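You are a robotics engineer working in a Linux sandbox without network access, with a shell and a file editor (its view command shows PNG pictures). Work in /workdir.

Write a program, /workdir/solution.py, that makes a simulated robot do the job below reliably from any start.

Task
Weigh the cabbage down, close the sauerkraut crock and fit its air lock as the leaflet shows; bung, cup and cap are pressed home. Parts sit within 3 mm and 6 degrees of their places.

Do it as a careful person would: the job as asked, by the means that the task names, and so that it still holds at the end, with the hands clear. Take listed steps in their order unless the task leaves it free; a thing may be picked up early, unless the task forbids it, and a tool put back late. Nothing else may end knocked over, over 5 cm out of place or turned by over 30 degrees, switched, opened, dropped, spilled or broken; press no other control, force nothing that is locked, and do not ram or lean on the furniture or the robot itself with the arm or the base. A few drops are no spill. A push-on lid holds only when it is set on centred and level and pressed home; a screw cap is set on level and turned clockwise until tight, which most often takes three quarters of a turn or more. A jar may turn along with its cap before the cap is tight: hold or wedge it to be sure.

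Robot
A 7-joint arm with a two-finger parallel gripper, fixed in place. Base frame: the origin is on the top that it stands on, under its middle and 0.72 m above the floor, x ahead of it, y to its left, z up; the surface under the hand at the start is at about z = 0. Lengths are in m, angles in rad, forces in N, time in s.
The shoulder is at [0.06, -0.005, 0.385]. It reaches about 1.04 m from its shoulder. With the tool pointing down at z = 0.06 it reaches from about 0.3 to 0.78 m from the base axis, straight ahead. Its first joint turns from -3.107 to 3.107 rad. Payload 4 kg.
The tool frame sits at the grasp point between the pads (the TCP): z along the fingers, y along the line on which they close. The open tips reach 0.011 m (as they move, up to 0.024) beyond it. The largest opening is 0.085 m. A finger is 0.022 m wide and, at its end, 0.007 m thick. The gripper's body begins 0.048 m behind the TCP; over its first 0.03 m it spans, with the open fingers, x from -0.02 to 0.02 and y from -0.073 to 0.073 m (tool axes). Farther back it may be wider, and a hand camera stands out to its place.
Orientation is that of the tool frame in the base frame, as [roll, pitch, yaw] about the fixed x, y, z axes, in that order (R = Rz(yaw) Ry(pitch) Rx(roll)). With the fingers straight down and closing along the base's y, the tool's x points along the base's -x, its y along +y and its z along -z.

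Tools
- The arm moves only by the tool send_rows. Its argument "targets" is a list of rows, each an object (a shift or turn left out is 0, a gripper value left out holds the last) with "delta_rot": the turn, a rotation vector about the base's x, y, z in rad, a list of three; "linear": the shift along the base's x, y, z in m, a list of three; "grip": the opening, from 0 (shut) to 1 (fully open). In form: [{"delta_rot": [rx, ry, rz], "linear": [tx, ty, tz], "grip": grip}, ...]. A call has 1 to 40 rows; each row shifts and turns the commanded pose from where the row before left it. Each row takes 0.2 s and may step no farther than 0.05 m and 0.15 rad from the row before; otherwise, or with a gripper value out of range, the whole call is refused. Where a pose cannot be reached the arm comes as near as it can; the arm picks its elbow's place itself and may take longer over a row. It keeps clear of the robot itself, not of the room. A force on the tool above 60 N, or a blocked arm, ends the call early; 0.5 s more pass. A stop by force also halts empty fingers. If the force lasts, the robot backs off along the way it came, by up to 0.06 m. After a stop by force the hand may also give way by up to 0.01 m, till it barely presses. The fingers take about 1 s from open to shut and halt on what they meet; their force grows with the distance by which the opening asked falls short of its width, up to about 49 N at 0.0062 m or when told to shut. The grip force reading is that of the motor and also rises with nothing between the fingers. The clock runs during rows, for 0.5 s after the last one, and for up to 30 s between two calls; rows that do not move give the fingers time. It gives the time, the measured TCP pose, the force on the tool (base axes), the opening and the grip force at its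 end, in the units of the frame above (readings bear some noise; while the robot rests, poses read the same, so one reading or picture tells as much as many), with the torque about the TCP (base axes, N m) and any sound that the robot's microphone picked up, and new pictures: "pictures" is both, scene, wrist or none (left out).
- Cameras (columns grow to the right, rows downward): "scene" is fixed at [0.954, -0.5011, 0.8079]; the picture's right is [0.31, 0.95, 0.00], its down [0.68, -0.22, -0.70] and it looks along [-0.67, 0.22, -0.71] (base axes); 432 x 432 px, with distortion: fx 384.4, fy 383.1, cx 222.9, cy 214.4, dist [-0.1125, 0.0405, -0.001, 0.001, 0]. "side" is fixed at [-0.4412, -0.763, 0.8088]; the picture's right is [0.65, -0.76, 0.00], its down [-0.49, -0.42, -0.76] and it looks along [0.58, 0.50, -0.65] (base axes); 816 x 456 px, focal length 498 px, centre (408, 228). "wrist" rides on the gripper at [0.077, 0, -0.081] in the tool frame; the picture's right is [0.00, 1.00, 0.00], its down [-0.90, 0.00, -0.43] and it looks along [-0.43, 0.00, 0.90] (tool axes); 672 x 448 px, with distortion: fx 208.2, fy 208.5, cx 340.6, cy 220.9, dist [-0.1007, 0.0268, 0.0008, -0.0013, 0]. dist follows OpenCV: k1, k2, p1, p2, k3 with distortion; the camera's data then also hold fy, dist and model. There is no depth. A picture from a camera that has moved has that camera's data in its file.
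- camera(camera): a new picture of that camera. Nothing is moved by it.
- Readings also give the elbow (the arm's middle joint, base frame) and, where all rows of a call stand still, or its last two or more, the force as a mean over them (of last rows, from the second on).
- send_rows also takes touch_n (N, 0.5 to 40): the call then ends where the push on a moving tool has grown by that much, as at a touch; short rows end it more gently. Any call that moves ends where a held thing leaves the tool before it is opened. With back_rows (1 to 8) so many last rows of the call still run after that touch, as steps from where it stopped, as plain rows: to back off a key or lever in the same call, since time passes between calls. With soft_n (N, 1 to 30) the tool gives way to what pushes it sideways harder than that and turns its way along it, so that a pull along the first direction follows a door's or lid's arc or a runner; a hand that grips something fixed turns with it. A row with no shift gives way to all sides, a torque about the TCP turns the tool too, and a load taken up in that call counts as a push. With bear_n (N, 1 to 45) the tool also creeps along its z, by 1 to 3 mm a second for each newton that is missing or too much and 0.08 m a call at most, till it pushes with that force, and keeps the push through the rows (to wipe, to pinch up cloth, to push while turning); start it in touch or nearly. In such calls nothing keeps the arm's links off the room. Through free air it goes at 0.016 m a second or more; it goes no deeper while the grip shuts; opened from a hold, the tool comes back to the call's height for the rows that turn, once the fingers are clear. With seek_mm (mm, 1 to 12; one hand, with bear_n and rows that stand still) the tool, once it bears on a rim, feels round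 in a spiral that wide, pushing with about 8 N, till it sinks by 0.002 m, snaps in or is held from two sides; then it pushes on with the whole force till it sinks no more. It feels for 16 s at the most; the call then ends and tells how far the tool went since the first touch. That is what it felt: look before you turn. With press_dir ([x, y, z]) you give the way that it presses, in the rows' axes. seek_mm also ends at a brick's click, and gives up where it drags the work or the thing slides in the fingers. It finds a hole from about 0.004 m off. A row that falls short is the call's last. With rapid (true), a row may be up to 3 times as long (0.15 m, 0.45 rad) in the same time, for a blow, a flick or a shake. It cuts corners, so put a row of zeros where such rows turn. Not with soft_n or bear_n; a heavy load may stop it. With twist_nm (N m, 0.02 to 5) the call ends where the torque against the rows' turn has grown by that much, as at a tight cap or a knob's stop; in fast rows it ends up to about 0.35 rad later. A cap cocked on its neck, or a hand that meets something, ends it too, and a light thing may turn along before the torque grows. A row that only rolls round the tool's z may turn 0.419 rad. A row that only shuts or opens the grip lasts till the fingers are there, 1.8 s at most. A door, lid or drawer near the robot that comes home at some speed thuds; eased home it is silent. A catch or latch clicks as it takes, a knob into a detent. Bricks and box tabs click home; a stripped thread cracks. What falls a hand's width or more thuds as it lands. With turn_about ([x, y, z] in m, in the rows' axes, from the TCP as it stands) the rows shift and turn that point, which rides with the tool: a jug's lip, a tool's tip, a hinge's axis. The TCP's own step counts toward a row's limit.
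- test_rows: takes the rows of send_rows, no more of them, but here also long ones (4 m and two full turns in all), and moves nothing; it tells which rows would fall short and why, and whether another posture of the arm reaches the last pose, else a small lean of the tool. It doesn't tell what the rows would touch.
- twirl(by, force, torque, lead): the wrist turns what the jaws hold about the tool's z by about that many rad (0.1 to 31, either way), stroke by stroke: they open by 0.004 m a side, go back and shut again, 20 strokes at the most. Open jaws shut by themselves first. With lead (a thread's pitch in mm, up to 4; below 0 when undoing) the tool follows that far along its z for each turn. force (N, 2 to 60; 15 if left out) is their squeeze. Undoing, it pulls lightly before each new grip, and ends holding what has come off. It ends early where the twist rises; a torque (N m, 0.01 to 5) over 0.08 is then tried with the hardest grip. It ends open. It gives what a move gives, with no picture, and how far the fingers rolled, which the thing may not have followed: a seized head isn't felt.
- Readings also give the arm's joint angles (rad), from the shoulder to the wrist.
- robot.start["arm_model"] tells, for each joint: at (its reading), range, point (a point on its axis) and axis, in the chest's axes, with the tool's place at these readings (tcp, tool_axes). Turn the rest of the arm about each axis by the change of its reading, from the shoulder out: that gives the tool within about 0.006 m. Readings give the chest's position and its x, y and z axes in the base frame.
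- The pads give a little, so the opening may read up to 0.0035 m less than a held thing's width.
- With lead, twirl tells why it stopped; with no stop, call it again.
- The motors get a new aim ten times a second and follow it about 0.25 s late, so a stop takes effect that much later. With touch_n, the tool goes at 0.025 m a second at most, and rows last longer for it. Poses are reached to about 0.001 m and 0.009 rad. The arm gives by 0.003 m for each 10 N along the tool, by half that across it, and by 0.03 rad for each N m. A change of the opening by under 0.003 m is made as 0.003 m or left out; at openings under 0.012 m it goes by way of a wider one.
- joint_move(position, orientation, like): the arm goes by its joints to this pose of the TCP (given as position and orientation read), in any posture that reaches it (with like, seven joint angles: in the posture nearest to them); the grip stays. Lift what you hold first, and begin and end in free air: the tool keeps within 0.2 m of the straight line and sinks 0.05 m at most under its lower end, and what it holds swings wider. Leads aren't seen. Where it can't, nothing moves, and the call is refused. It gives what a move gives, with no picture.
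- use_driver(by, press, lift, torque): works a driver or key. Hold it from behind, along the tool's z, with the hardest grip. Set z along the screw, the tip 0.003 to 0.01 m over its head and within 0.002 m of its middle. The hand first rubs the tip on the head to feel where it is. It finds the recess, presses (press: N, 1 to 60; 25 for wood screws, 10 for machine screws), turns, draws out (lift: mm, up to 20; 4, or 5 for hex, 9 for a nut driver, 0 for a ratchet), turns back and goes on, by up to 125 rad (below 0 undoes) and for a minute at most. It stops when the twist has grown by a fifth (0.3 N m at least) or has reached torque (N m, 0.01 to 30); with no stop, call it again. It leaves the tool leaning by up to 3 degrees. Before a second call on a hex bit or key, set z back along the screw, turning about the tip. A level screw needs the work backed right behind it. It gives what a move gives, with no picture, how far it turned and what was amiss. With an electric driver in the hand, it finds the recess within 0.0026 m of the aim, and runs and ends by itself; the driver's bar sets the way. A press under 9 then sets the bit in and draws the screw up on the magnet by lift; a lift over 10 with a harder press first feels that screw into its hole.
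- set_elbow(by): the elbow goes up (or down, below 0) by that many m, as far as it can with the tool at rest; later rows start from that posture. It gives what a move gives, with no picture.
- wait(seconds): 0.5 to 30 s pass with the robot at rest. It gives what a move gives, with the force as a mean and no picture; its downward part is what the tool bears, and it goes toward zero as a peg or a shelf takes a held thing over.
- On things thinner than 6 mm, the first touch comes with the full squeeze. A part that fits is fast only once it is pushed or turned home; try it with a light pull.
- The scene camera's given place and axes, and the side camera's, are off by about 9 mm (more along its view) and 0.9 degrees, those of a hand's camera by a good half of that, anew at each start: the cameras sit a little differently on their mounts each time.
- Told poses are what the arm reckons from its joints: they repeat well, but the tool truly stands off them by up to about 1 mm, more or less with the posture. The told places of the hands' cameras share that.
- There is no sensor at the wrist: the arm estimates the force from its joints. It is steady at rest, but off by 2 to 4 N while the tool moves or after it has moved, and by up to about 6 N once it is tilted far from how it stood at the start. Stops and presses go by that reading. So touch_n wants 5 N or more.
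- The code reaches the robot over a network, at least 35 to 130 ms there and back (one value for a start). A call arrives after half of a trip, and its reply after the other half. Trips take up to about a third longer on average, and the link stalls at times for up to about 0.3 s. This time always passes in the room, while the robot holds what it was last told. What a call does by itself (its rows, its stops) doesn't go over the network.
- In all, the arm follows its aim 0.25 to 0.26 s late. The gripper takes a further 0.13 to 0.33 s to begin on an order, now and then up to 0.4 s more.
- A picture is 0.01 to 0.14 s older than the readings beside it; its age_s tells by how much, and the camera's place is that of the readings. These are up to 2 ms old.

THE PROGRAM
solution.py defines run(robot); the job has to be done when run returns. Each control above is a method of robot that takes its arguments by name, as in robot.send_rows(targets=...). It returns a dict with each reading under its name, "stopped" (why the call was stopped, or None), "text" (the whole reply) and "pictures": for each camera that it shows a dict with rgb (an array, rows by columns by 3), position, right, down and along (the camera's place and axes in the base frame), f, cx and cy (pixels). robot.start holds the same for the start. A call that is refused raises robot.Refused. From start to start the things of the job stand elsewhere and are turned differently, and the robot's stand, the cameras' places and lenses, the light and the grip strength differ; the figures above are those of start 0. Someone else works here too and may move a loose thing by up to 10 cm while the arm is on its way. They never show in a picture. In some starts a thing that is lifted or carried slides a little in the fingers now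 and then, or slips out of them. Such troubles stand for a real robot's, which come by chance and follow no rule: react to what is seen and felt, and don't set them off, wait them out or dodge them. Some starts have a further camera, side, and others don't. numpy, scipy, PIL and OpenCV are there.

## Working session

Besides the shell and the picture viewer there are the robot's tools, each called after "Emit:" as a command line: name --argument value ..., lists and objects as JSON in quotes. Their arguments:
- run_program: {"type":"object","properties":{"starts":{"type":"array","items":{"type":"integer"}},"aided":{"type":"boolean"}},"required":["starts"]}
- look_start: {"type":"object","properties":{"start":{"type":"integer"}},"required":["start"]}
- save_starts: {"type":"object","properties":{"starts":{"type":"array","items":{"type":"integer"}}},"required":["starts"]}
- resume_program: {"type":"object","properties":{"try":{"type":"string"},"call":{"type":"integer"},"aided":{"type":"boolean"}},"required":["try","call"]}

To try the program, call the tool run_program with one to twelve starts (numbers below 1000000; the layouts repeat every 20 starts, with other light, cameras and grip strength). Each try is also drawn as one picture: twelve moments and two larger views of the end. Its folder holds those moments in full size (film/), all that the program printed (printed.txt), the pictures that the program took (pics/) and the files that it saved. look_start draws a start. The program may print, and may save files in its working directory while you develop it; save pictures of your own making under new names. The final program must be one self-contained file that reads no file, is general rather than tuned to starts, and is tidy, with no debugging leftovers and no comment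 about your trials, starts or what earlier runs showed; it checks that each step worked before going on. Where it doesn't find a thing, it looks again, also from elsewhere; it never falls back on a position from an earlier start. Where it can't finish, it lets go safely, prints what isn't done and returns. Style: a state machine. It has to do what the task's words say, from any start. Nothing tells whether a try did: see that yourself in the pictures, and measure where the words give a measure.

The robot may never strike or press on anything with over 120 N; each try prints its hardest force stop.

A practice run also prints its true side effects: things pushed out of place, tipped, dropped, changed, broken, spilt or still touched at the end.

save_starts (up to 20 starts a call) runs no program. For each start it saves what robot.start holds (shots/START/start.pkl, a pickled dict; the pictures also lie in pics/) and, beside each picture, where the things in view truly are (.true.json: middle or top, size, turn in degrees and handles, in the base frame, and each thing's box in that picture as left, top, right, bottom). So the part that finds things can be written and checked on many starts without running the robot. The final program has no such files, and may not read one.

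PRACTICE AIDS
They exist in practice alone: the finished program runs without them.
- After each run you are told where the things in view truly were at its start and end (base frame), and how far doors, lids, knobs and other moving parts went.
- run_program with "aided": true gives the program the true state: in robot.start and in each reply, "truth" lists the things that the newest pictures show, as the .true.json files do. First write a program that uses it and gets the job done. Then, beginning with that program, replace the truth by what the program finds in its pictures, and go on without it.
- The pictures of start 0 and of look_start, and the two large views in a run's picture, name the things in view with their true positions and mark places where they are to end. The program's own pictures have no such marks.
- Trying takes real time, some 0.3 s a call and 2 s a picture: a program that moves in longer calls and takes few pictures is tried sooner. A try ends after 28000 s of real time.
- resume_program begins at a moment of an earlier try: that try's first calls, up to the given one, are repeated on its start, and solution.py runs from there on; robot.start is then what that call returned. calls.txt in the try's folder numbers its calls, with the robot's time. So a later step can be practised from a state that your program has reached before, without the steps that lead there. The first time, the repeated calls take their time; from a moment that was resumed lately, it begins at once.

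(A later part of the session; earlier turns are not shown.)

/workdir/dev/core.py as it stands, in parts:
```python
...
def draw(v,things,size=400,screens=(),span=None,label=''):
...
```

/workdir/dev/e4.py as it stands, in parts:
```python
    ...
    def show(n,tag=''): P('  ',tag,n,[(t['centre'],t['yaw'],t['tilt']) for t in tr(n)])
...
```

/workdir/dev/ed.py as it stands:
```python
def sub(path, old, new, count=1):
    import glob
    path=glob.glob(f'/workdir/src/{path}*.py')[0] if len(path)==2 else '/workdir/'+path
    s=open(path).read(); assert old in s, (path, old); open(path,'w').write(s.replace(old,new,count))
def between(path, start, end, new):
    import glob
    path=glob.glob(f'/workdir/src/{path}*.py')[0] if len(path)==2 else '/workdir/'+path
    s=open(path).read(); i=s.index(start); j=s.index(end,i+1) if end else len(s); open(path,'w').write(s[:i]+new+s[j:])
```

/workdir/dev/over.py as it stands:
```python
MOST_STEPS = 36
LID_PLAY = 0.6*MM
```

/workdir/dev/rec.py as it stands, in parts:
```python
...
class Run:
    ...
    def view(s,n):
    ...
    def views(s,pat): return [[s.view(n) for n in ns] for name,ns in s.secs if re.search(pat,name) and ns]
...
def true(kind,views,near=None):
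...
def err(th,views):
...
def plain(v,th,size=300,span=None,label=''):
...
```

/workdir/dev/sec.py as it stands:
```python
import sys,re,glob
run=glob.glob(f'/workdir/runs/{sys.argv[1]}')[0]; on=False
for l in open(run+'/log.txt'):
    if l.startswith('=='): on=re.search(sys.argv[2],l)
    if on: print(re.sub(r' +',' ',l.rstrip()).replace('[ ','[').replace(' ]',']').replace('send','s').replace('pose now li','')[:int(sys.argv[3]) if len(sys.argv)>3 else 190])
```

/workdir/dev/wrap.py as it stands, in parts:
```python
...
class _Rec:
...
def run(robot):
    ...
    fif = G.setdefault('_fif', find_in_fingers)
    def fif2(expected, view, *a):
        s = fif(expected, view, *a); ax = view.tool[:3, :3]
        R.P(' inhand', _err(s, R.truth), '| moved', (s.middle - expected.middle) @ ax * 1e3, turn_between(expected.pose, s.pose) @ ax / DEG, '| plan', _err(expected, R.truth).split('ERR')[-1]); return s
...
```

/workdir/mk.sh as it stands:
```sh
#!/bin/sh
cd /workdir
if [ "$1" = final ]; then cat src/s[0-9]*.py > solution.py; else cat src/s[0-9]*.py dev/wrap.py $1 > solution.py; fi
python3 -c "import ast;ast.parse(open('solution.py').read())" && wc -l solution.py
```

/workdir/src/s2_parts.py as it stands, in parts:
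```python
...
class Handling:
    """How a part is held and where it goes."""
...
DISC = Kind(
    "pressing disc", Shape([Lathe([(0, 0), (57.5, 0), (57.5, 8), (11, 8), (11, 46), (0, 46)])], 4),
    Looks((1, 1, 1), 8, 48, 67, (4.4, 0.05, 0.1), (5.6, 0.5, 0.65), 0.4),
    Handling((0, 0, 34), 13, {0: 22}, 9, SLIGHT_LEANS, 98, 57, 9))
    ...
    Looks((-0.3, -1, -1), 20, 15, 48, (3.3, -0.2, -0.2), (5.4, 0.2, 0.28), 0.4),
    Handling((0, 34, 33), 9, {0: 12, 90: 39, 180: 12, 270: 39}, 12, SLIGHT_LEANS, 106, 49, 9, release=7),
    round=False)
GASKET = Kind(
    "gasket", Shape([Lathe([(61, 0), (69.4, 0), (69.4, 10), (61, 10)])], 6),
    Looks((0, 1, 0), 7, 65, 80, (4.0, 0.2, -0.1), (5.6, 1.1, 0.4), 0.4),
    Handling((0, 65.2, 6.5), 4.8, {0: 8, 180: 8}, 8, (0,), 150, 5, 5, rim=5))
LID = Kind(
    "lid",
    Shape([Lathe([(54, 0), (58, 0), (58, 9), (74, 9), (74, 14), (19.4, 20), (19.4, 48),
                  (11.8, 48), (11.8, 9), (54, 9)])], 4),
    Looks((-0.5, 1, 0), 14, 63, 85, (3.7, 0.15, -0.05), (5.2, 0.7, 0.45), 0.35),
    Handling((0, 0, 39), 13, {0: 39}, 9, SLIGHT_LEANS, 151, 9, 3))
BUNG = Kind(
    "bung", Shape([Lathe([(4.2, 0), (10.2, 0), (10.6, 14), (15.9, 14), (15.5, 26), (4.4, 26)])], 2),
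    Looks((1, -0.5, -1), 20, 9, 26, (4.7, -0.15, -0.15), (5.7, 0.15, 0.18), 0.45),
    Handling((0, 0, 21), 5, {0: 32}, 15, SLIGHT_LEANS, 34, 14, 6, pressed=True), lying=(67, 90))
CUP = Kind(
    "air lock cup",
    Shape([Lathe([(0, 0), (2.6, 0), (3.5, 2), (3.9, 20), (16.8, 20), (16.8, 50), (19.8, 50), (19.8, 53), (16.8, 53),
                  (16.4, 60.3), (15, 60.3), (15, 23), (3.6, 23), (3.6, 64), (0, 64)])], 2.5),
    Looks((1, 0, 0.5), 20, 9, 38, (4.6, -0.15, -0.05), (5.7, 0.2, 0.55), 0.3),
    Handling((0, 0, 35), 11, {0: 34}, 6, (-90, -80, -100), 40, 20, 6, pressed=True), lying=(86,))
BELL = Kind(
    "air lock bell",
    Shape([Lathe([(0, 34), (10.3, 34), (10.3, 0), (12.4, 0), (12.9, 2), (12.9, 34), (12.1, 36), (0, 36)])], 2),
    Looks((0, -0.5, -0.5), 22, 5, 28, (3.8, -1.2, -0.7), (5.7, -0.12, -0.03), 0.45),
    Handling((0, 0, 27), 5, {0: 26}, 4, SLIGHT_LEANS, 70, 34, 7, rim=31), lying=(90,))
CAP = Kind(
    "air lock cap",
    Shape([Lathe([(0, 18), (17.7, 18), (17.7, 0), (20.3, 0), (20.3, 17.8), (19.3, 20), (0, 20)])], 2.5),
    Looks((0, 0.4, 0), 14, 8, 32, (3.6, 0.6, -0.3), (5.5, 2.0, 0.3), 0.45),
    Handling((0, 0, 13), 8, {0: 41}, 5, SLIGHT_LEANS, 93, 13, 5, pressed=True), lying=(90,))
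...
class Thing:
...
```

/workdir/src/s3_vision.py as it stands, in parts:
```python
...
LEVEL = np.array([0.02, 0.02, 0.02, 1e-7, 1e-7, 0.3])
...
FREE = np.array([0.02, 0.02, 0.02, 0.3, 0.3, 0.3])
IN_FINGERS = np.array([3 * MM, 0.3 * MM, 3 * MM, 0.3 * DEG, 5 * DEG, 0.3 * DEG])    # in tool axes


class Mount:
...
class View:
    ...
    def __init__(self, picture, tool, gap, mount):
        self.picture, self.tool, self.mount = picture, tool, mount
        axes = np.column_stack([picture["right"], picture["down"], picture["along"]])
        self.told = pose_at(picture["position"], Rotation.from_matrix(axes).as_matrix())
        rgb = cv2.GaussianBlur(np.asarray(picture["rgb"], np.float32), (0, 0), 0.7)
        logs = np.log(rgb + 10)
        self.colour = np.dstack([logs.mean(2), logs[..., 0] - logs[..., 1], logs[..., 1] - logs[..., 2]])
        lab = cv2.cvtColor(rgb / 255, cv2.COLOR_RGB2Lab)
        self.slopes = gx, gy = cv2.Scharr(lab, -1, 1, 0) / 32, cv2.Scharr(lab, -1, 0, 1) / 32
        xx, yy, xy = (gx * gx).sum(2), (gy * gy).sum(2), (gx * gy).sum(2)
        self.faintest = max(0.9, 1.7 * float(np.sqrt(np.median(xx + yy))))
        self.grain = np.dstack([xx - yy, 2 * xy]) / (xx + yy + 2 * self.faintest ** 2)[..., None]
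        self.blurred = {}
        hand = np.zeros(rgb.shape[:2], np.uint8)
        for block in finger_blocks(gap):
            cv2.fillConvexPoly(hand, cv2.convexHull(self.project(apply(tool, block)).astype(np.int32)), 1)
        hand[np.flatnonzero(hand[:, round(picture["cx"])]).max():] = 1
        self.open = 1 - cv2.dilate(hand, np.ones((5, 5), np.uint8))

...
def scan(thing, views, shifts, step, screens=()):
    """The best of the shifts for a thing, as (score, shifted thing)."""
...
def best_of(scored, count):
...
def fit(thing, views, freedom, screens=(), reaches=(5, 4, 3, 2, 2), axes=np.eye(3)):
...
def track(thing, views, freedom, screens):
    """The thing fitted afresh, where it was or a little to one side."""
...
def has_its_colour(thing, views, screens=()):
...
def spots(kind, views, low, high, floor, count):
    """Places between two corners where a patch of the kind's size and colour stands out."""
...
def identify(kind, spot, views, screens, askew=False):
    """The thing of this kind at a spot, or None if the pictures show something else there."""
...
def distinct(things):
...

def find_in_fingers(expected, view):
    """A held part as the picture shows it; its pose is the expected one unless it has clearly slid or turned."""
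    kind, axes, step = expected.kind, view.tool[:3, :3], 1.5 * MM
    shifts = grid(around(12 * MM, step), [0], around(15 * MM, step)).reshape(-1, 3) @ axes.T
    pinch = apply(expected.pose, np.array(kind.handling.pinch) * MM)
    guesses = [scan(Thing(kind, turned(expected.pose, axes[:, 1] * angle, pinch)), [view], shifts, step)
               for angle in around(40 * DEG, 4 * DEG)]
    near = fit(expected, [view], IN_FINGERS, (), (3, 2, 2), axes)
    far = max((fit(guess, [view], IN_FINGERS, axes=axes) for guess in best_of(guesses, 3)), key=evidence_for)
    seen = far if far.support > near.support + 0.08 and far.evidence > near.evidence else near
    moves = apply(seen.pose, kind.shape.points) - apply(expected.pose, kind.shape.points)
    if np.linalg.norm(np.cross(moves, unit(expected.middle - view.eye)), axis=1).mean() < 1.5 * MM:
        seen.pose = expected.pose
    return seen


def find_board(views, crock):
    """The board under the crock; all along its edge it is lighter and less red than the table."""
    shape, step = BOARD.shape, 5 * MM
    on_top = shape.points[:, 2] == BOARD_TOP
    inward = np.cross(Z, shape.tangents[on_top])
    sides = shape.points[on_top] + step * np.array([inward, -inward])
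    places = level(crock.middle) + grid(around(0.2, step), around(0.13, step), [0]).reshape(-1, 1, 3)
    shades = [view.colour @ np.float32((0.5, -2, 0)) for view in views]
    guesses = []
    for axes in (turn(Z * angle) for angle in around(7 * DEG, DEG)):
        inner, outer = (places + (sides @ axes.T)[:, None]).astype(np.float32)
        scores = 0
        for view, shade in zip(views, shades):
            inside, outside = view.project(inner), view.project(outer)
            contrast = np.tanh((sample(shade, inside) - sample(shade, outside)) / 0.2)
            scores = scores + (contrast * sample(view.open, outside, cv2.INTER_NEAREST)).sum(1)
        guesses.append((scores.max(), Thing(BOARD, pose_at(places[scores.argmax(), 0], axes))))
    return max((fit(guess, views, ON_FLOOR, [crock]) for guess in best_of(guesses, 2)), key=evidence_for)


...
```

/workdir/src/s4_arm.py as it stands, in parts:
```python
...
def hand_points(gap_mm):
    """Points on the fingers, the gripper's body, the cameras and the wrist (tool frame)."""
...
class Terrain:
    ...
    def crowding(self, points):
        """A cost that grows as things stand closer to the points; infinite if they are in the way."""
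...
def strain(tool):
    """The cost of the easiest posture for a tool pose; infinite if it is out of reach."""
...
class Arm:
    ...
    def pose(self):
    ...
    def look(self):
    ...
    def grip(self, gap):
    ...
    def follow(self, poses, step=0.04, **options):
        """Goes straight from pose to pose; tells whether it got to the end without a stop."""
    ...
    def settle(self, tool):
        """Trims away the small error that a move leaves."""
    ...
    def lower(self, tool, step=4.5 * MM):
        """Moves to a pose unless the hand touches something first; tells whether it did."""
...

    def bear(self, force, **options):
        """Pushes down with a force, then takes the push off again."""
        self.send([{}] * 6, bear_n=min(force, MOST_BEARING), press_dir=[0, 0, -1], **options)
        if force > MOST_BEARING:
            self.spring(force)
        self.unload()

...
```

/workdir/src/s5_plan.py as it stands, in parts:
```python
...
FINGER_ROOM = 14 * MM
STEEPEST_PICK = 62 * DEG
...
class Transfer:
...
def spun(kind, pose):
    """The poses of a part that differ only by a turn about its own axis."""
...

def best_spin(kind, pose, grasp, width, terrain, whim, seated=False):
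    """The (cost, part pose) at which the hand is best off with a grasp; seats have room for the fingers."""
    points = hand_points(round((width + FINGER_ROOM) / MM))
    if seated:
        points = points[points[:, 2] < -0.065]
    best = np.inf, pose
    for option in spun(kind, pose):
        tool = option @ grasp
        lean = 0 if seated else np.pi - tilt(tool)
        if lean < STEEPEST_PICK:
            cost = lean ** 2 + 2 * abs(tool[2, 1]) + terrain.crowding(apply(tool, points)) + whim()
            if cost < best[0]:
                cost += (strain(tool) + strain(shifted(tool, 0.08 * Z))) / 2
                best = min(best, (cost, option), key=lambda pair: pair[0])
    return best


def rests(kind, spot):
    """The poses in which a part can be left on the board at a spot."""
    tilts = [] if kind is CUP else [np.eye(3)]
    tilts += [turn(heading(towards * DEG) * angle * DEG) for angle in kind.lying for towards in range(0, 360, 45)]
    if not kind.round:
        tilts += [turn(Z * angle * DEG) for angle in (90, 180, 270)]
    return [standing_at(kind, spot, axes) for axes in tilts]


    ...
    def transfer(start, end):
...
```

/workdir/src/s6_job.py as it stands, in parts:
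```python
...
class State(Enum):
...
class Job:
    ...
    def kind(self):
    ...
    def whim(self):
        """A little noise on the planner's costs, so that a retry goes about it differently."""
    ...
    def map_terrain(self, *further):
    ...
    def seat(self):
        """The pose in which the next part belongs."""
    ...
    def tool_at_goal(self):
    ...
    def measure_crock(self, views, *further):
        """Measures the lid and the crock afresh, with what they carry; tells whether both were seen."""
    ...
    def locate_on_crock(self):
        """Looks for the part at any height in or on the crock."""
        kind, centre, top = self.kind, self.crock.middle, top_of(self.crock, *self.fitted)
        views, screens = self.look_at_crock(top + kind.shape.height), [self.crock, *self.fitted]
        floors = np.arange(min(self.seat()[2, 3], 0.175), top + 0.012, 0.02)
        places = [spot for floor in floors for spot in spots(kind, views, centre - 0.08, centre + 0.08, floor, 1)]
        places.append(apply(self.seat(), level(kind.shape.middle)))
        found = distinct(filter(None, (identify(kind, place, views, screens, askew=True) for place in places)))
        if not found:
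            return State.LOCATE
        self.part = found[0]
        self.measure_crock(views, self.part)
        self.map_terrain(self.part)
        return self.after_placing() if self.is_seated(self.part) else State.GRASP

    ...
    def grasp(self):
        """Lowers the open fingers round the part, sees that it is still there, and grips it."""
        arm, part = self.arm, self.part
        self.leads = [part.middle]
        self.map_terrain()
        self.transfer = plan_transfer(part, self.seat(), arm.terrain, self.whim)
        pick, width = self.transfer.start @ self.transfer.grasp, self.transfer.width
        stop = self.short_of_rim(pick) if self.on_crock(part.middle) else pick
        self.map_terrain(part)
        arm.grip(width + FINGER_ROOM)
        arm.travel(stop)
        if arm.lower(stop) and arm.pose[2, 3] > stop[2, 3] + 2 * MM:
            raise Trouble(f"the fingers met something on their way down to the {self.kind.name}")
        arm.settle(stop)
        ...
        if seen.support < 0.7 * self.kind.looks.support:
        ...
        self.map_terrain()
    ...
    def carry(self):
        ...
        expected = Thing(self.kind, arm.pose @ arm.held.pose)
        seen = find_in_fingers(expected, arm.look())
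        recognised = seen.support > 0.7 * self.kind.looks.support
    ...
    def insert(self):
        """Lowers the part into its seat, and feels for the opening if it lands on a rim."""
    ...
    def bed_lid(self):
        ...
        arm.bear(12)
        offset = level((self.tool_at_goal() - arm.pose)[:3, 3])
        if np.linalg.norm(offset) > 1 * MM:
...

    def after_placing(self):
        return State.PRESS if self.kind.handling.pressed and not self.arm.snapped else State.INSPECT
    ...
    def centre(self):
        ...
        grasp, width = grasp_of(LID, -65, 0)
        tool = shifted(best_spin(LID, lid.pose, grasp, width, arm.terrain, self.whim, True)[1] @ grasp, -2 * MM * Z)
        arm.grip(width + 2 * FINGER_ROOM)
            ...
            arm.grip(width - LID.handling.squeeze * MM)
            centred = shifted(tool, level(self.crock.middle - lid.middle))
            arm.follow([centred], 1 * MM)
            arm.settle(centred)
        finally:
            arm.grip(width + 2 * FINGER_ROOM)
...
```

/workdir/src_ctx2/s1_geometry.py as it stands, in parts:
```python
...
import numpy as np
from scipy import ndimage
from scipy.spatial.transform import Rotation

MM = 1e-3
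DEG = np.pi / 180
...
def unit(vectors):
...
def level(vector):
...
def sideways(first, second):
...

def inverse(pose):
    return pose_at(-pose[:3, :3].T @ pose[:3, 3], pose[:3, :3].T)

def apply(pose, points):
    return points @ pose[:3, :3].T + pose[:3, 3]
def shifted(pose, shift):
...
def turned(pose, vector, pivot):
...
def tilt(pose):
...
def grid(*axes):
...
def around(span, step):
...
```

```bash
cd /workdir; sed 's/  */ /g' runs/009_start2/log.txt | cut -c1-190 | awk '/== GRASP pressing/{c++} c==1' | head -42; echo ...; sed 's/  */ /g' runs/009_start2/log.txt | cut -c1-190 | awk '/== CARRY half/{c++} c==2' | head -32; cd dev; python3 hist.py 009_start5 009_start10
```

```text
== GRASP pressing disc
 #19 t56 send3 [0. 0. 0.] {'grip': 36.0} -> [ 180.8 -430.7 102.9] F[-1.3 -1.2 -0.4] g36.7/0 
 #20 t58 send8 [-0.5 0.4 -3. ] -> [ 180. -430.2 99. ] F[-1.9 0.1 -0.7] g36.7/0 
 #21 t60 send10 [ 0.3 -0.1 -42.9] {'touch_n': 8} -> [ 180.2 -430. 55.9] F[-1.4 -1.4 -0.2] g36.7/0 
 #22 t61 send1 [0. 0. 0.] {'pictures': 'wrist'} -> [ 180.3 -430.1 56.2] F[-1.4 -1.4 -0.2] g36.7/0 
 #23 t63 send3 [0. 0. 0.] {'grip': 13.0} -> [ 180.1 -430.2 56.3] F[-1.6 -1.1 0.5] g21.6/56 
 plan cost 0.00 final True hold 0 lean at goal 0
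 -> CARRY cpu 0.3
== CARRY pressing disc
 #24 t65 send3 [ 0. 0. 60.6] -> [ 180. -430. 117.4] F[-0.9 -0.4 -1.3] g10.4/0 q[-1.1 0.7 0.3 1.9 -0.3 0.6 0.3] row 3: the held thing left the tool; the commanded pose is now the measured one
 #25 t66 wait0 [0. 0. 0.] {'seconds': 0.5} -> [ 180.2 -429.7 117.9] F[-1.3 -0.4 -1.6] g13.7/0 
!! carry: the pressing disc slipped out of the fingers
 -> RECOVER cpu 0.0
== RECOVER pressing disc
 #26 t68 send3 [0. 0. 0.] {'grip': 85.0} -> [ 180.2 -429.7 117.8] F[-1.3 -0.4 -1.7] g85.3/0 
 -> LOCATE cpu 0.0
== LOCATE pressing disc
 #27 t70 send9 [ -0. -0.1 -15.5] -> [ 179.4 -429.6 101.4] F[-1.2 -0.7 -0.3] g85.3/0 
 #28 t71 send1 [0. 0. 0.] {'pictures': 'wrist'} -> [ 179.6 -429.8 101.8] F[-1.2 -0.7 -0.3] g85.3/0 
 #29 t76 send21 [ 0.6 -0. 0.5] -> [ 180.1 -430.6 101.5] F[-1.2 -0.6 -0.9] g85.3/0 
 #30 t77 send1 [0. 0. 0.] {'pictures': 'wrist'} -> [ 180.1 -430.6 101.5] F[-1.3 -0.6 -0.9] g85.3/0 
 located disc [ 180.1 -430.6 34.7] T0.0 y-0.0 s0.87 e933 ERR [ 0.1 -0.6 -0.3] T0 y137.0
 -> GRASP cpu 0.3
...
== CARRY half weight
 #94 t196 send3 [ 0. 0. 61.] -> [-207.5 -419.5 119.5] F[-0.7 0.5 -4. ] g11.9/57 q[-2.2 0.8 -0.1 1.7 0.1 0.7 1.7] 
 #95 t200 send18 [357.5 149.4 116.3] -> [ 149.6 -269.7 235.8] F[-2.5 -1.5 -2.2] g11.9/57 q[-1.5 0.2 -0.3 2.3 0.1 0.7 1.1] 
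 #96 t201 send1 [0. 0. 0.] {'pictures': 'wrist'} -> [ 149.5 -269.7 235.7] F[-2.6 -1.5 -2.2] g11.9/57 
 inhand weight [ 149.8 -264.3 195.6] T0.8 y-179.4 s0.78 e321 ERR [-0.2 -0.3 -0.4] T0 y-179.0 | moved [-0. -0. 11.2] [-0. 0.4 0. ] | plan [-0.2 -0.4 10.8] T0 y-179.0
 #97 t202 send1 [ 0.7 -0.4 11.1] -> [ 150.4 -270.4 247.3] F[-1.5 -1.1 -3.5] g11.9/58 
 -> INSERT cpu 0.2
== INSERT half weight
 #98 t203 send4 [ -0.2 0.3 -16.5] {'touch_n': 8} -> [ 149.8 -269.6 230.5] F[-1.5 -0.8 -2.6] g11.9/57 
 #99 t204 send1 [ 0.3 -0.3 0.2] -> [ 149.8 -269.7 230.6] F[-1.6 -0.8 -2.7] g11.9/57 
 #100 t204 send1 [ 0.3 -0.3 0.2] -> [ 150.2 -270.6 231.1] F[-1.7 -0.1 -2.8] g11.9/57 
 #101 t206 send11 [ -0. 0.5 -49.3] {'touch_n': 8} -> [ 150.2 -270.7 210.1] F[-1.4 -1.8 0.1] g0.0/46 row 5: the held thing left the tool; the commanded pose is now the measured one {'stopped 
 #102 t207 wait0 [0. 0. 0.] {'seconds': 0.5} -> [ 150.2 -270.7 210.1] F[-1.4 -1.7 0.2] g0.0/46 
!! insert: the half weight slipped out of the fingers
 -> RECOVER cpu 0.0
== RECOVER half weight
 #103 t209 send3 [0. 0. 0.] {'grip': 85.0} -> [ 150.3 -270.7 210. ] F[-1.4 -1.7 0.2] g85.3/0 
 -> LOCATE cpu 0.0
== LOCATE half weight
 #104 t211 send6 [-0.8 34.6 34.4] -> [ 149.7 -236.3 244.6] F[-0.8 -1.6 -0.7] g85.3/0 
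 #105 t212 send1 [0. 0. 0.] {'pictures': 'wrist'} -> [ 149.8 -236.3 244.5] F[-0.8 -1.6 -0.7] g85.3/0 
 #106 t217 send21 [-0.3 0.2 -0.1] -> [ 149. -236.1 244.1] F[-1.5 -0.5 -0.8] g85.3/0 
 #107 t217 send1 [0. 0. 0.] {'pictures': 'wrist'} -> [ 149. -236. 244.1] F[-1.5 -0.5 -0.8] g85.3/0 
 located weight [ 149.8 -268.2 136. ] T1.7 y-177.3 s0.78 e543 ERR [ 0.8 -0.2 -1. ] T0 y-177.0
 -> GRASP cpu 53.2
== GRASP half weight
!! grasp: there is no way to take hold of the half weight as it lies
 plan cost 0.10 final True hold 0 lean at goal 0
 -> RECOVER cpu 0.2
== RECOVER half weight
 -> LOCATE cpu 0.0
== LOCATE half weight
009_start5 gasket: c149,-222 g-1,0 | lid: c149,-222 g-1,0 l-1,0 | bung: c149,-222 g-1,0 l-1,0 | cup: c149,-222 g-1,-1 l-1,0 | bell: c149,-222 g-1,-1 l-1,0 b0,0 | cap: c149,-222 g-1,-1 l-1,0 b0,0
009_start10 gasket: c147,-222 g-1,1 | lid: c147,-222 g-1,1 l-1,0 | bung: c147,-222 g-1,0 l-1,0 | cup: c147,-222 g-1,1 l-1,0 | cup: c147,-222 g-1,1 l-1,1 | cup: c147,-222 g0,1 l-1,2 | bell: c147,-222 g0,1 l-1,2 b0,-1 | bell: c147,-222 g0,1 l-1,2 b0,-1 | bell: c147,-222 g0,1 l-1,2 b0,0 | cap: c147,-222 g0,1 l-1,2 b0,-1 | cap: c147,-222 g0,1 l-1,2 b0,0 | cap: c147,-222 g0,1 l0,2 b0,0
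```

```bash
cd /workdir; sed 's/  */ /g' runs/009_start10/log.txt | grep -A0 '^ base' | sed 's/T[0-9.]* y[-0-9.]*//g; s/s0[0-9.]* e[0-9]*//g' | tail -11;  python3 dev/sec.py 009_start10 'CENTRE' 130 | head -44; grep -c CENTRE runs/009_start5/log.txt
```

```text
 base crock [ 146.3 -221.6 89.2]   ERR [-0.7 0.4 -0.8]  | lid [ 145.4 -219.7 186.8]   ERR [-0.6 0.3 -0.2] 
--
 base crock [ 146.4 -221.5 89.2]   ERR [-0.6 0.5 -0.8]  | lid [ 145.5 -219.6 187. ]   ERR [-0.5 0.4 -0. ] 
--
 base crock [ 146.2 -221.6 89.2]   ERR [-0.8 0.4 -0.8]  | lid [ 145.3 -219.6 186.8]   ERR [-0.7 0.4 -0.2] 
--
 base crock [ 146.5 -221.8 89.2]   ERR [-0.5 0.2 -0.8]  | lid [ 145.5 -219.7 186.9]   ERR [-0.5 0.3 -0.1] 
--
 base crock [ 146.3 -221.6 89.2]   ERR [-0.7 0.4 -0.8]  | lid [ 145.6 -219.4 186.9]   ERR [-0.4 0.6 -0.1] 
--
 base crock [ 146.4 -221.6 89.2]   ERR [-0.6 0.4 -0.8]  | lid [ 145.9 -219.2 187.2]   ERR [-1.1 0.8 0.2] 
== CENTRE air lock cup
 #260 t536 s3 [0. 0. 0.] {'grip': 67.0} -> [146.4 -221.4 307.] F[-0.2 0.7 -2.3] g67.1/0
 #261 t538 s12 [-7. -5.2 -3.7] -> [139.5 -226.9 303.4] F[-0.1 1.5 -2.] g67.1/0
 #262 t539 s1 [0. 0. 15.3] -> [139.4 -226.7 319.3] F[0.6 0.4 -2.5] g67.1/0
 #263 t541 join0 [0. 0. 0.] -> [139.2 -226.7 318.7] F[-0.5 1.3 -3.4] g67.1/0 q[-1.9 0.4 -0.2 2. -0.4 1.4 2.7]
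 #264 t543 join0 [0. 0. 0.] -> [139.8 -226.8 319.] F[0.2 1.8 -3.9] g67.1/0 q[-2.1 0.7 -0.4 1.9 -0.4 1.6 2.6]
 #265 t549 s26 [-0.4 0.2 -115.4] {'touch_n': 8} -> [139.5 -226.6 203.5] F[0.3 2.1 -5.3] g67.1/0 q[-2.1 1. -0.3 1.9 -0.3 1.3 2.7]
 #266 t551 s3 [0. 0. 0.] {'grip': 30.0} -> [139.2 -227.3 206.3] F[0.9 -0.5 0.9] g37.4/43
 #267 t552 s3 [1. 0.1 -2.7] -> [139.2 -227.2 206.3] F[-2.8 0.7 8.4] g37.4/43
 #268 t555 s3 [0. 0. 0.] {'grip': 67.0} -> [139.1 -227.2 206.3] F[0.2 2.4 -4.8] g67.1/0
 #269 t556 s4 [0. 0. 94.6] -> [140.8 -226. 296.4] F[-1. 1.1 -4.5] g67.1/0 q[-2.1 0.8 -0.4 1.9 -0.3 1.5 2.7]
 #270 t558 s3 [0. 0. 0.] {'grip': 85.0} -> [140.4 -226.2 296.1] F[-0.6 1. -4.7] g85.0/0
 -> INSPECT cpu 0.1
== CENTRE air lock cup
 #278 t574 s3 [0. 0. 0.] {'grip': 67.0} -> [146. -221.5 306.6] F[0.1 1.3 -0.5] g67.1/0
 #279 t580 s28 [-6.7 -4.6 -3.3] -> [138.8 -225.9 304.] F[-0.5 0.6 -0.8] g67.1/0
 #280 t581 s1 [0. 0. 15.] -> [138.7 -226. 319.3] F[0.2 0.4 -2.4] g67.1/0
 #281 t582 join0 [0. 0. 0.] -> [138.7 -226.3 318.3] F[-0.8 2.2 -2.7] g67.1/0 q[-1.9 0.4 -0.2 2. -0.4 1.4 2.7]
 #282 t584 join0 [0. 0. 0.] -> [139.2 -226.7 318.5] F[-1.1 1.3 -3.8] g67.1/0 q[-2.1 0.7 -0.4 1.9 -0.4 1.6 2.6]
 #283 t590 s26 [0.1 0.6 -114.8] {'touch_n': 8} -> [139.1 -226.4 203.7] F[-0.5 2. -4.3] g67.1/0 q[-2.1 1. -0.3 1.9 -0.3 1.3 2.7]
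 #284 t592 s3 [0. 0. 0.] {'grip': 30.0} -> [138.4 -227.2 206.3] F[-2.1 0.7 3.1] g37.4/43
 #285 t594 s4 [1.8 -0.2 -2.6] -> [138.7 -227.1 206.3] F[-4.9 1.3 7.6] g37.4/43
 #286 t596 s3 [0. 0. 0.] {'grip': 67.0} -> [138.6 -227.3 206.2] F[-0.1 1.6 -4.] g67.1/0
 #287 t598 s4 [0. 0. 94.6] -> [141.5 -226.1 296.6] F[-0.5 1.6 -3.1] g67.1/0 q[-2.1 0.8 -0.4 1.9 -0.3 1.5 2.7]
 #288 t600 s3 [0. 0. 0.] {'grip': 85.0} -> [141.5 -226.1 296.3] F[-0.4 1.5 -3.1] g85.0/0
 -> INSPECT cpu 0.1
== CENTRE air lock bell
 #321 t667 s3 [0. 0. 0.] {'grip': 67.0} -> [146.6 -221.5 318.2] F[0.3 0.2 -2.] g67.1/0
 #322 t670 s12 [-7.1 -3.9 -0.8] -> [139.3 -225.9 317.1] F[0.3 0.7 -2.3] g67.1/0
 #323 t671 s1 [0. 0. 15.4] -> [139.6 -225.5 333.1] F[1. 0.9 -1.5] g67.1/0
 #324 t673 join0 [0. 0. 0.] -> [139.1 -226. 332.7] F[-0.2 1.5 -3.6] g67.1/0 q[-2. 0.4 -0.2 2. -0.3 1.4 2.6]
 #325 t674 join0 [0. 0. 0.] -> [139. -225.8 333.] F[-0.4 2. -3.7] g67.1/0 q[-2.1 0.7 -0.4 1.9 -0.4 1.6 2.6]
 #326 t681 s29 [0.5 0.4 -129.3] {'touch_n': 8} -> [139.5 -225.5 202.7] F[-0.5 1.9 -1.9] g67.5/0 q[-2.1 1. -0.4 1.9 -0.3 1.3 2.7]
 #327 t683 s3 [0. 0. 0.] {'grip': 30.0} -> [138.8 -226.7 206.5] F[-0.8 -3.1 7.8] g37.4/43
 #328 t685 s4 [1.6 -0.7 -2.8] -> [139. -226.7 206.4] F[-7.5 1.1 16.6] g37.4/43
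 #329 t687 s3 [0. 0. 0.] {'grip': 67.0} -> [138.7 -226.8 206.4] F[-0.7 1.7 -4.] g67.1/0
 #330 t689 s5 [0. 0. 108.5] -> [141.3 -226. 308.] F[0. 1.9 -4.2] g67.1/0 q[-2.1 0.8 -0.4 1.9 -0.3 1.5 2.6]
 #331 t690 s3 [0. 0. 0.] {'grip': 85.0} -> [141.2 -226.1 308.] F[0. 1.9 -4.1] g85.0/0
 -> INSPECT cpu 0.1
== CENTRE air lock bell
 #339 t707 s3 [0. 0. 0.] {'grip': 67.0} -> [145.5 -221.6 309.7] F[0.3 -0.1 -0.1] g67.1/0
 #340 t713 s28 [-5.9 -3.8 7.7] -> [141.2 -226.7 317.9] F[0.5 0.7 -1.3] g67.1/0
 #341 t714 s1 [0. 0. 15.1] -> [140.9 -226.2 333.4] F[0.6 0.6 -2.2] g67.1/0
 #342 t715 join0 [0. 0. 0.] -> [140.4 -225.9 332.4] F[-1. 1.9 -2.5] g67.1/0 q[-1.9 0.4 -0.2 2. -0.4 1.4 2.6]
0
```

```bash
cd /workdir && cat > /tmp/e.py <<'E'
import sys; sys.path.insert(0,'/workdir/dev')
from ed import *
sub('s4','''    def bear(self''','''    def nudge(self, place):
        """Lifts what is gripped just off its seat and sets it down with the TCP over a place close by."""
        lifted = shifted(self.pose, 4 * MM * Z)
        over = shifted(lifted, level(place - lifted[:3, 3]))
        self.follow([lifted, lifted, over], 2 * MM)
        self.settle(over)
        self.lower(shifted(over, -10 * MM * Z), 2 * MM)

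    def bear(self''')
between('s6','        offset = level((self.tool_at_goal()','    def after_placing','''        if sideways(self.tool_at_goal()[:3, 3], arm.pose[:3, 3]) > 1 * MM:
            arm.nudge(self.tool_at_goal()[:3, 3])
            arm.bear(12)

''')
sub('s6','@ grasp, -2 * MM * Z)','@ grasp, 4 * MM * Z)')
between('s6','            centred = shifted(tool','        finally:','''            arm.nudge(tool[:3, 3] + self.crock.middle - lid.middle)
''')
between('s5','def best_spin','def rests','''def finger_room(tool, width, floor, terrain):
    """The (cost, extra opening) with which the fingers can get down round a part that rests at a height."""
    for cost, room in ((0, FINGER_ROOM), (3, FINGER_ROOM / 2)):
        points = hand_points(round((width + room) / MM))
        cost += terrain.crowding(apply(tool, points))
        if cost < np.inf:
            return cost, room
    by_touch = 8 if apply(tool, points)[:, 2].min() > floor else np.inf
    return by_touch + body_room(tool, width, terrain), room


def body_room(tool, width, terrain):
    points = hand_points(round((width + FINGER_ROOM) / MM))
    return terrain.crowding(apply(tool, points[points[:, 2] < -0.065]))


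def best_spin(kind, pose, grasp, width, terrain, whim, seated=False):
    """The (cost, part pose) at which the hand is best off with a grasp; seats have room for the fingers."""
    floor = apply(pose, kind.shape.points)[:, 2].min()
    best = np.inf, pose
    for option in spun(kind, pose):
        tool = option @ grasp
        lean = 0 if seated else np.pi - tilt(tool)
        cost = lean ** 2 + 2 * abs(tool[2, 1]) + whim()
        if lean < STEEPEST_PICK and cost < best[0]:
            cost += body_room(tool, width, terrain) if seated else finger_room(tool, width, floor, terrain)[0]
            if cost < best[0]:
                cost += (strain(tool) + strain(shifted(tool, 0.08 * Z))) / 2
                best = min(best, (cost, option), key=lambda pair: pair[0])
    return best


''')
sub('s6','''        self.map_terrain(part)
        arm.grip(width + FINGER_ROOM)
''','''        opening = width + finger_room(pick, width, 0, arm.terrain)[1]
        self.map_terrain(part)
        arm.grip(opening)
''')
sub('s6','''            arm.grip(width + FINGER_ROOM)
            raise''','''            arm.grip(opening)
            raise''')
between('s6','        floors = np.arange(min(self.seat()','        self.measure_crock(views, self.part)','''        found = [fit(track(Thing(kind, self.seat()), views, LEVEL, screens), views, FREE, screens)]
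        if found[0].support < kind.looks.support + 0.2 or not has_its_colour(found[0], views, screens):
            floors = np.arange(min(self.seat()[2, 3], 0.175), top + 0.012, 0.02)
            places = [spot for floor in floors for spot in spots(kind, views, centre - 0.08, centre + 0.08, floor, 1)]
            places.append(apply(self.seat(), level(kind.shape.middle)))
            found = distinct(filter(None, (identify(kind, place, views, screens, askew=True) for place in places)))
        if not found:
            return State.LOCATE
        self.part = found[0]
''')
sub('s2','Handling((0, 34, 33), 9,','Handling((0, 34, 33), 10.5,')
E
python3 /tmp/e.py && ./mk.sh dev/over.py; grep -h inhand runs/009*/log.txt | grep -v 'moved \[0. 0. 0.\]' | cut -c1-220; cd dev;  python3 - <<'E'
from rec import *
L=[]
for name in ('008_start17','008_start1','008_start11'):
    R=Run(name)
    for V in R.views('CARRY bung'):
        v=V[0]; b=true(BUNG,V); L+=[plain(v,b,300,130)]; print(name,R.calls[v.n][2]['finger_gap'])
show.grid(L,4)
E
```

```text
1758 solution.py
 inhand weight [ 148.5 -207.   196.7] T0.4 y0.6 s0.79 e291 ERR [ 0.5  0.  -1.3] T1 y1.0 | moved [-1.   0.1  9.6] [-0.   0.4  0. ] | plan  [ 0.9 -0.1  8.3] T1 y1.0
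 inhand weight [ 149.8 -264.3  195.6] T0.8 y-179.4 s0.78 e321 ERR [-0.2 -0.3 -0.4] T0 y-179.0 | moved [-0.  -0.  11.2] [-0.   0.4  0. ] | plan  [-0.2 -0.4 10.8] T0 y-179.0
008_start17 0.0223
008_start17 0.0221
008_start1 0.0229
008_start11 0.0224
```

View /workdir/v/a.png

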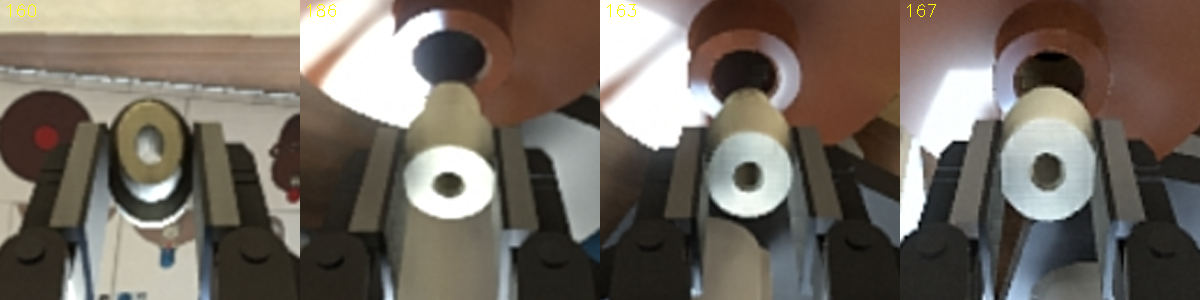

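```bash
cd /workdir && cat > /tmp/e.py <<'E'
import sys; sys.path.insert(0,'/workdir/dev')
from ed import *
between('s1','def inverse','def apply','')
sub('s1','from scipy import ndimage\n','from numpy.linalg import inv as inverse\nfrom scipy import ndimage\n')
sub('s3','self.picture, self.tool, self.mount = picture, tool, mount','self.picture, self.tool, self.gap, self.mount = picture, tool, gap, mount')
between('s3','def find_in_fingers','def find_board','''def find_in_fingers(expected, width, view):
    """A held part as the picture shows it; its pose is the expected one unless it has clearly slid or turned."""
    kind, axes, step = expected.kind, view.tool[:3, :3], 1.5 * MM
    squash = view.tool @ np.diag([1, min(1, (view.gap + 1.5 * MM) / width), 1, 1]) @ inverse(view.tool)
    squashed = squash @ expected.pose
    shifts = grid(around(12 * MM, step), [0], around(18 * MM, step)).reshape(-1, 3) @ axes.T
    pinch = apply(squashed, np.array(kind.handling.pinch) * MM)
    guesses = [scan(Thing(kind, turned(squashed, axes[:, 1] * angle, pinch)), [view], shifts, step)
               for angle in around(40 * DEG, 4 * DEG)]
    near = fit(Thing(kind, squashed), [view], IN_FINGERS, (), (3, 2, 2), axes)
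    far = max((fit(guess, [view], IN_FINGERS, axes=axes) for guess in best_of(guesses, 3)), key=evidence_for)
    seen = far if far.support > near.support + 0.08 and far.evidence > near.evidence else near
    moves = apply(seen.pose, kind.shape.points) - apply(squashed, kind.shape.points)
    visible_move = np.linalg.norm(np.cross(moves, unit(expected.middle - view.eye)), axis=1).mean()
    seen.pose = inverse(squash) @ seen.pose if visible_move > 1.5 * MM else expected.pose
    return seen


''')
sub('s6','find_in_fingers(expected, arm.look())','find_in_fingers(expected, self.transfer.width, arm.look())')
sub('dev/wrap.py','def fif2(expected, view, *a):','def fif2(expected, w, view):'); sub('dev/wrap.py','fif(expected, view, *a)','fif(expected, w, view)')
E
python3 /tmp/e.py && ./mk.sh dev/over.py; cd dev;  python3 - <<'E'
from rec import *
L=[]
for name in ('008_start17','008_start1','008_start11','008_start19','009_start5','009_start10'):
    R=Run(name)
    for V in R.views('CARRY bung')[-1:]:
        v=V[0]; b=true(BUNG,V); o=[]
        b.pose=shifted(b.pose,-v.tool[:3,1]*((b.middle-v.tool[:3,3])@v.tool[:3,1]))
        for s in (0,5,10):
            f=find_in_fingers(Thing(BUNG,shifted(b.pose,s*MM*Z)),0.032,v); o.append(err(f,V))
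        print(name,o)
        S=v.tool @ np.diag([1, min(1, (v.gap + 1.5 * MM) / .032), 1, 1]) @ inverse(v.tool)
        L+=[draw(v,[Thing(BUNG,S@f.pose)],200)]
show.grid(L,6)
E
```

```text
1757 solution.py
008_start17 ['[0.2 0.1 0. ] s0.73 e128 T1/1', '[ 0.2  0.1 -0.1] s0.72 e126 T1/1', '[-0.7  1.9 -1.4] s0.72 e122 T0/1']
008_start1 ['[0.3 0.2 0. ] s0.62 e94 T0/0', '[-1.   2.2 -1.9] s0.63 e95 T0/0', '[-1.2  2.6 -2.3] s0.64 e98 T0/0']
008_start11 ['[0.1 0.  0. ] s0.61 e91 T1/1', '[ 0.1  0.8 -0.4] s0.64 e99 T1/1', '[ 0.2  0.7 -0.2] s0.64 e101 T1/1']
008_start19 ['[-0.1 -0.1 -0. ] s0.70 e125 T0/0', '[-0.6  1.  -1. ] s0.70 e128 T1/0', '[-0.6  1.  -1. ] s0.70 e128 T0/0']
009_start5 ['[-0.3 -0.1  0. ] s0.69 e119 T0/0', '[-0.8  1.1 -1.7] s0.70 e122 T0/0', '[-0.8  1.2 -1.8] s0.71 e124 T1/0']
009_start10 ['[0. 0. 0.] s0.68 e118 T0/0', '[-0.8  2.4 -2.1] s0.70 e123 T0/0', '[-0.9  2.8 -2.5] s0.70 e121 T0/0']
```

View /workdir/v/a.png

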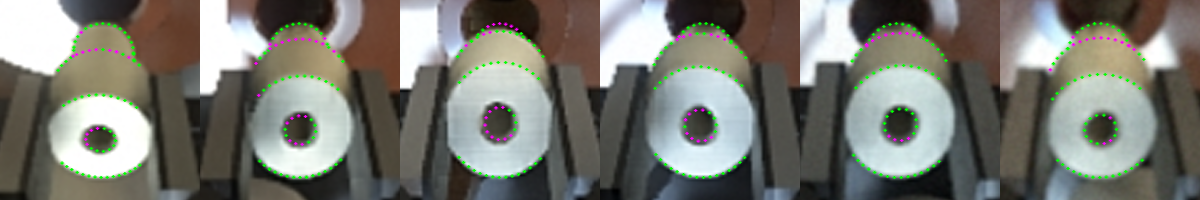

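```bash
cd /workdir && cat > /tmp/e.py <<'E'
import sys; sys.path.insert(0,'/workdir/dev')
from ed import *
between('s3','    near = fit(Thing(kind, squashed)','    moves = apply(seen','''    _, slid = scan(Thing(kind, squashed), [view], around(18 * MM, step)[:, None] * axes[:, 2], step)
    seen = fit(slid, [view], ALONG_FINGERS, (), (3, 2, 2), axes)
    for guess in Thing(kind, squashed), *best_of(guesses, 3):
        other = fit(guess, [view], IN_FINGERS, (), (4, 3, 2, 2), axes)
        if other.support > seen.support + 0.07 and other.evidence > seen.evidence:
            seen = other
''')
sub('s3','''# in tool axes
''','''# in tool axes
ALONG_FINGERS = IN_FINGERS * (0.02, 1, 1, 1, 0.2, 1)
''')
E
python3 /tmp/e.py && ./mk.sh dev/over.py; cd dev; cat > t8.py <<'E'
from rec import *
for name in ('008_start17','008_start1','009_start5','009_start10'):
  R=Run(name)
  for k in (DISC,GASKET,LID,BUNG,CUP,BELL,CAP):
    for V in R.views('CARRY '+k.name)[-1:]:
        v=V[0]; b=true(k,V); o=[]
        if k is not GASKET: b.pose=shifted(b.pose,-v.tool[:3,1]*((b.middle-v.tool[:3,3])@v.tool[:3,1]))
        for s in (0*Z,5*Z,10*Z,3*v.tool[:3,0]):
            f=find_in_fingers(Thing(k,shifted(b.pose,s*MM)),k.handling.widths[0]*MM,v); o.append(err(f,V).split(' e')[0])
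        print(name[4:],k.name[-5:],*o)
E
python3 t8.py
```

```text
1761 solution.py
start17  disc [-0.2 -0.1 -0. ] s0.72 [-0.3  0.   0. ] s0.74 [-0.3  0.   0.3] s0.73 [-0.3 -0.   0.2] s0.74
start17 asket [0. 0. 0.] s0.63 [-0.  -0.   0.5] s0.64 [-0.  -0.  -0.2] s0.58 [-0.   0.   0.5] s0.63
start17 lid [ 0.6  0.3 -0. ] s0.75 [ 0.8 -0.3 -0.2] s0.75 [ 0.7 -0.2 -0.2] s0.76 [ 0.7 -0.1 -0.2] s0.75
start17 bung [0.2 0.1 0. ] s0.72 [-0.6  1.7 -1.2] s0.72 [-0.7  1.8 -1.4] s0.72 [ 0.1  0.2 -0.2] s0.73
start17 k cup [-0.1  0.3 -0. ] s0.69 [ 0.1  0.2 -0.3] s0.72 [ 0.2  0.2 -0.1] s0.71 [-0.   0.2 -0.4] s0.72
start17  bell [0.2 0.1 0. ] s0.82 [0.3 0.2 0.5] s0.82 [0.3 0.2 0.5] s0.82 [-0.1  1.  -0.8] s0.82
start17 k cap [ 0.5  0.3 -0. ] s0.87 [ 0.5  0.3 -0.2] s0.87 [ 0.5  0.2 -0.2] s0.87 [ 0.7 -0.   0.1] s0.87
start1  disc [0.1 0.  0. ] s0.66 [ 0.4 -0.3  0.3] s0.68 [ 0.4 -0.3  0.5] s0.69 [ 0.3 -0.2  0.2] s0.67
start1 asket [0. 0. 0.] s0.72 [-0.1 -0.  -0.8] s0.68 [-0.  -0.  -0.4] s0.69 [-0.1  0.2 -1.1] s0.72
start1 lid [-0.2 -0.1 -0. ] s0.77 [-0.5  0.5  0.1] s0.74 [-0.3  0.2  0.1] s0.77 [-0.3  0.2  0.1] s0.77
start1 bung [0.3 0.2 0. ] s0.57 [-0.1  0.8 -0.2] s0.61 [-0.5  1.5 -1.1] s0.64 [-1.8  3.5 -3.6] s0.60
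start1 k cup [-0.   0.2  0. ] s0.72 [0.6 0.4 0.6] s0.73 [0.7 0.4 0.7] s0.73 [0.5 0.4 0.6] s0.73
start1  bell [-0. -0. -0.] s0.82 [ 0.  -0.1 -0.1] s0.81 [-0.3  0.5 -0.6] s0.80 [ 0.4 -0.8  0.4] s0.79
start1 k cap [-0.3 -0.2 -0. ] s0.90 [-0.3 -0.2 -0.2] s0.90 [-0.3 -0.2 -0.2] s0.90 [-0.4 -0.2 -0.3] s0.90
start5  disc [0.4 0.1 0. ] s0.71 [0.3 0.7 0.5] s0.71 [0.4 0.4 0.6] s0.72 [0.3 0.4 0.8] s0.69
start5 asket [0. 0. 0.] s0.66 [0.  0.  0.5] s0.68 [ 0.   0.  -0.2] s0.63 [ 0.   0.1 -0.1] s0.67
start5 lid [ 0.4  0.1 -0. ] s0.72 [ 0.6 -0.4 -0.2] s0.73 [ 0.5 -0.3 -0.2] s0.72 [ 0.5 -0.3 -0.2] s0.72
start5 bung [-0.3 -0.1  0. ] s0.69 [-0.4 -0.1 -0.4] s0.68 [-0.4 -0.1 -0.4] s0.67 [-0.5  0.3 -0.8] s0.69
start5 k cup [ 0.1 -0.1  0. ] s0.74 [-0.4 -0.4 -0.2] s0.73 [-0.5 -0.5 -0.1] s0.74 [-0.7 -0.6  0.1] s0.74
start5  bell [-0.3 -0.1 -0. ] s0.79 [-0.3 -0.1  1.1] s0.80 [-0.3 -0.1  1.2] s0.80 [-0.7  1.  -0.2] s0.85
start5 k cap [0.1 0.  0. ] s0.86 [-0.1  0.8 -1. ] s0.85 [ 0.   0.4 -0.7] s0.88 [ 0.3 -0.6  0.1] s0.85
start10  disc [-0.1 -1.4  1.4] s0.59 [-0.6  0.5  0.6] s0.64 [-0.7  1.2  0.3] s0.63 [-0.5  0.1  0.4] s0.58
start10 asket [0. 0. 0.] s0.52 [ 0.1  0.6 -0.6] s0.57 [ 0.1  0.6 -0.5] s0.58 [0.  0.4 0.1] s0.57
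start10 lid [0. 0. 0.] s0.75 [ 0.2 -0.2  0.4] s0.75 [ 0.2 -0.1  0.3] s0.75 [ 0.1 -0.1  0.3] s0.75
start10 bung [0. 0. 0.] s0.67 [-0.3  0.7 -0.4] s0.65 [-0.5  1.5 -1.2] s0.68 [-0.7  2.  -1.7] s0.69
start10 k cup [-0.1  0.1 -0. ] s0.68 [-0.5 -0.1  0.4] s0.68 [-0.4 -0.   0.2] s0.68 [-0.5 -0.1  0.3] s0.68
start10  bell [-0. -0.  0.] s0.82 [-0.1 -0.   0.3] s0.82 [-0.1 -0.   0.2] s0.82 [-0.1  0.1 -0. ] s0.82
start10 k cap [ 0.1  0.  -0. ] s0.80 [ 0.  0. -0.] s0.82 [-0.   0.  -0.1] s0.82 [ 1.1 -3.6  2.1] s0.70
```

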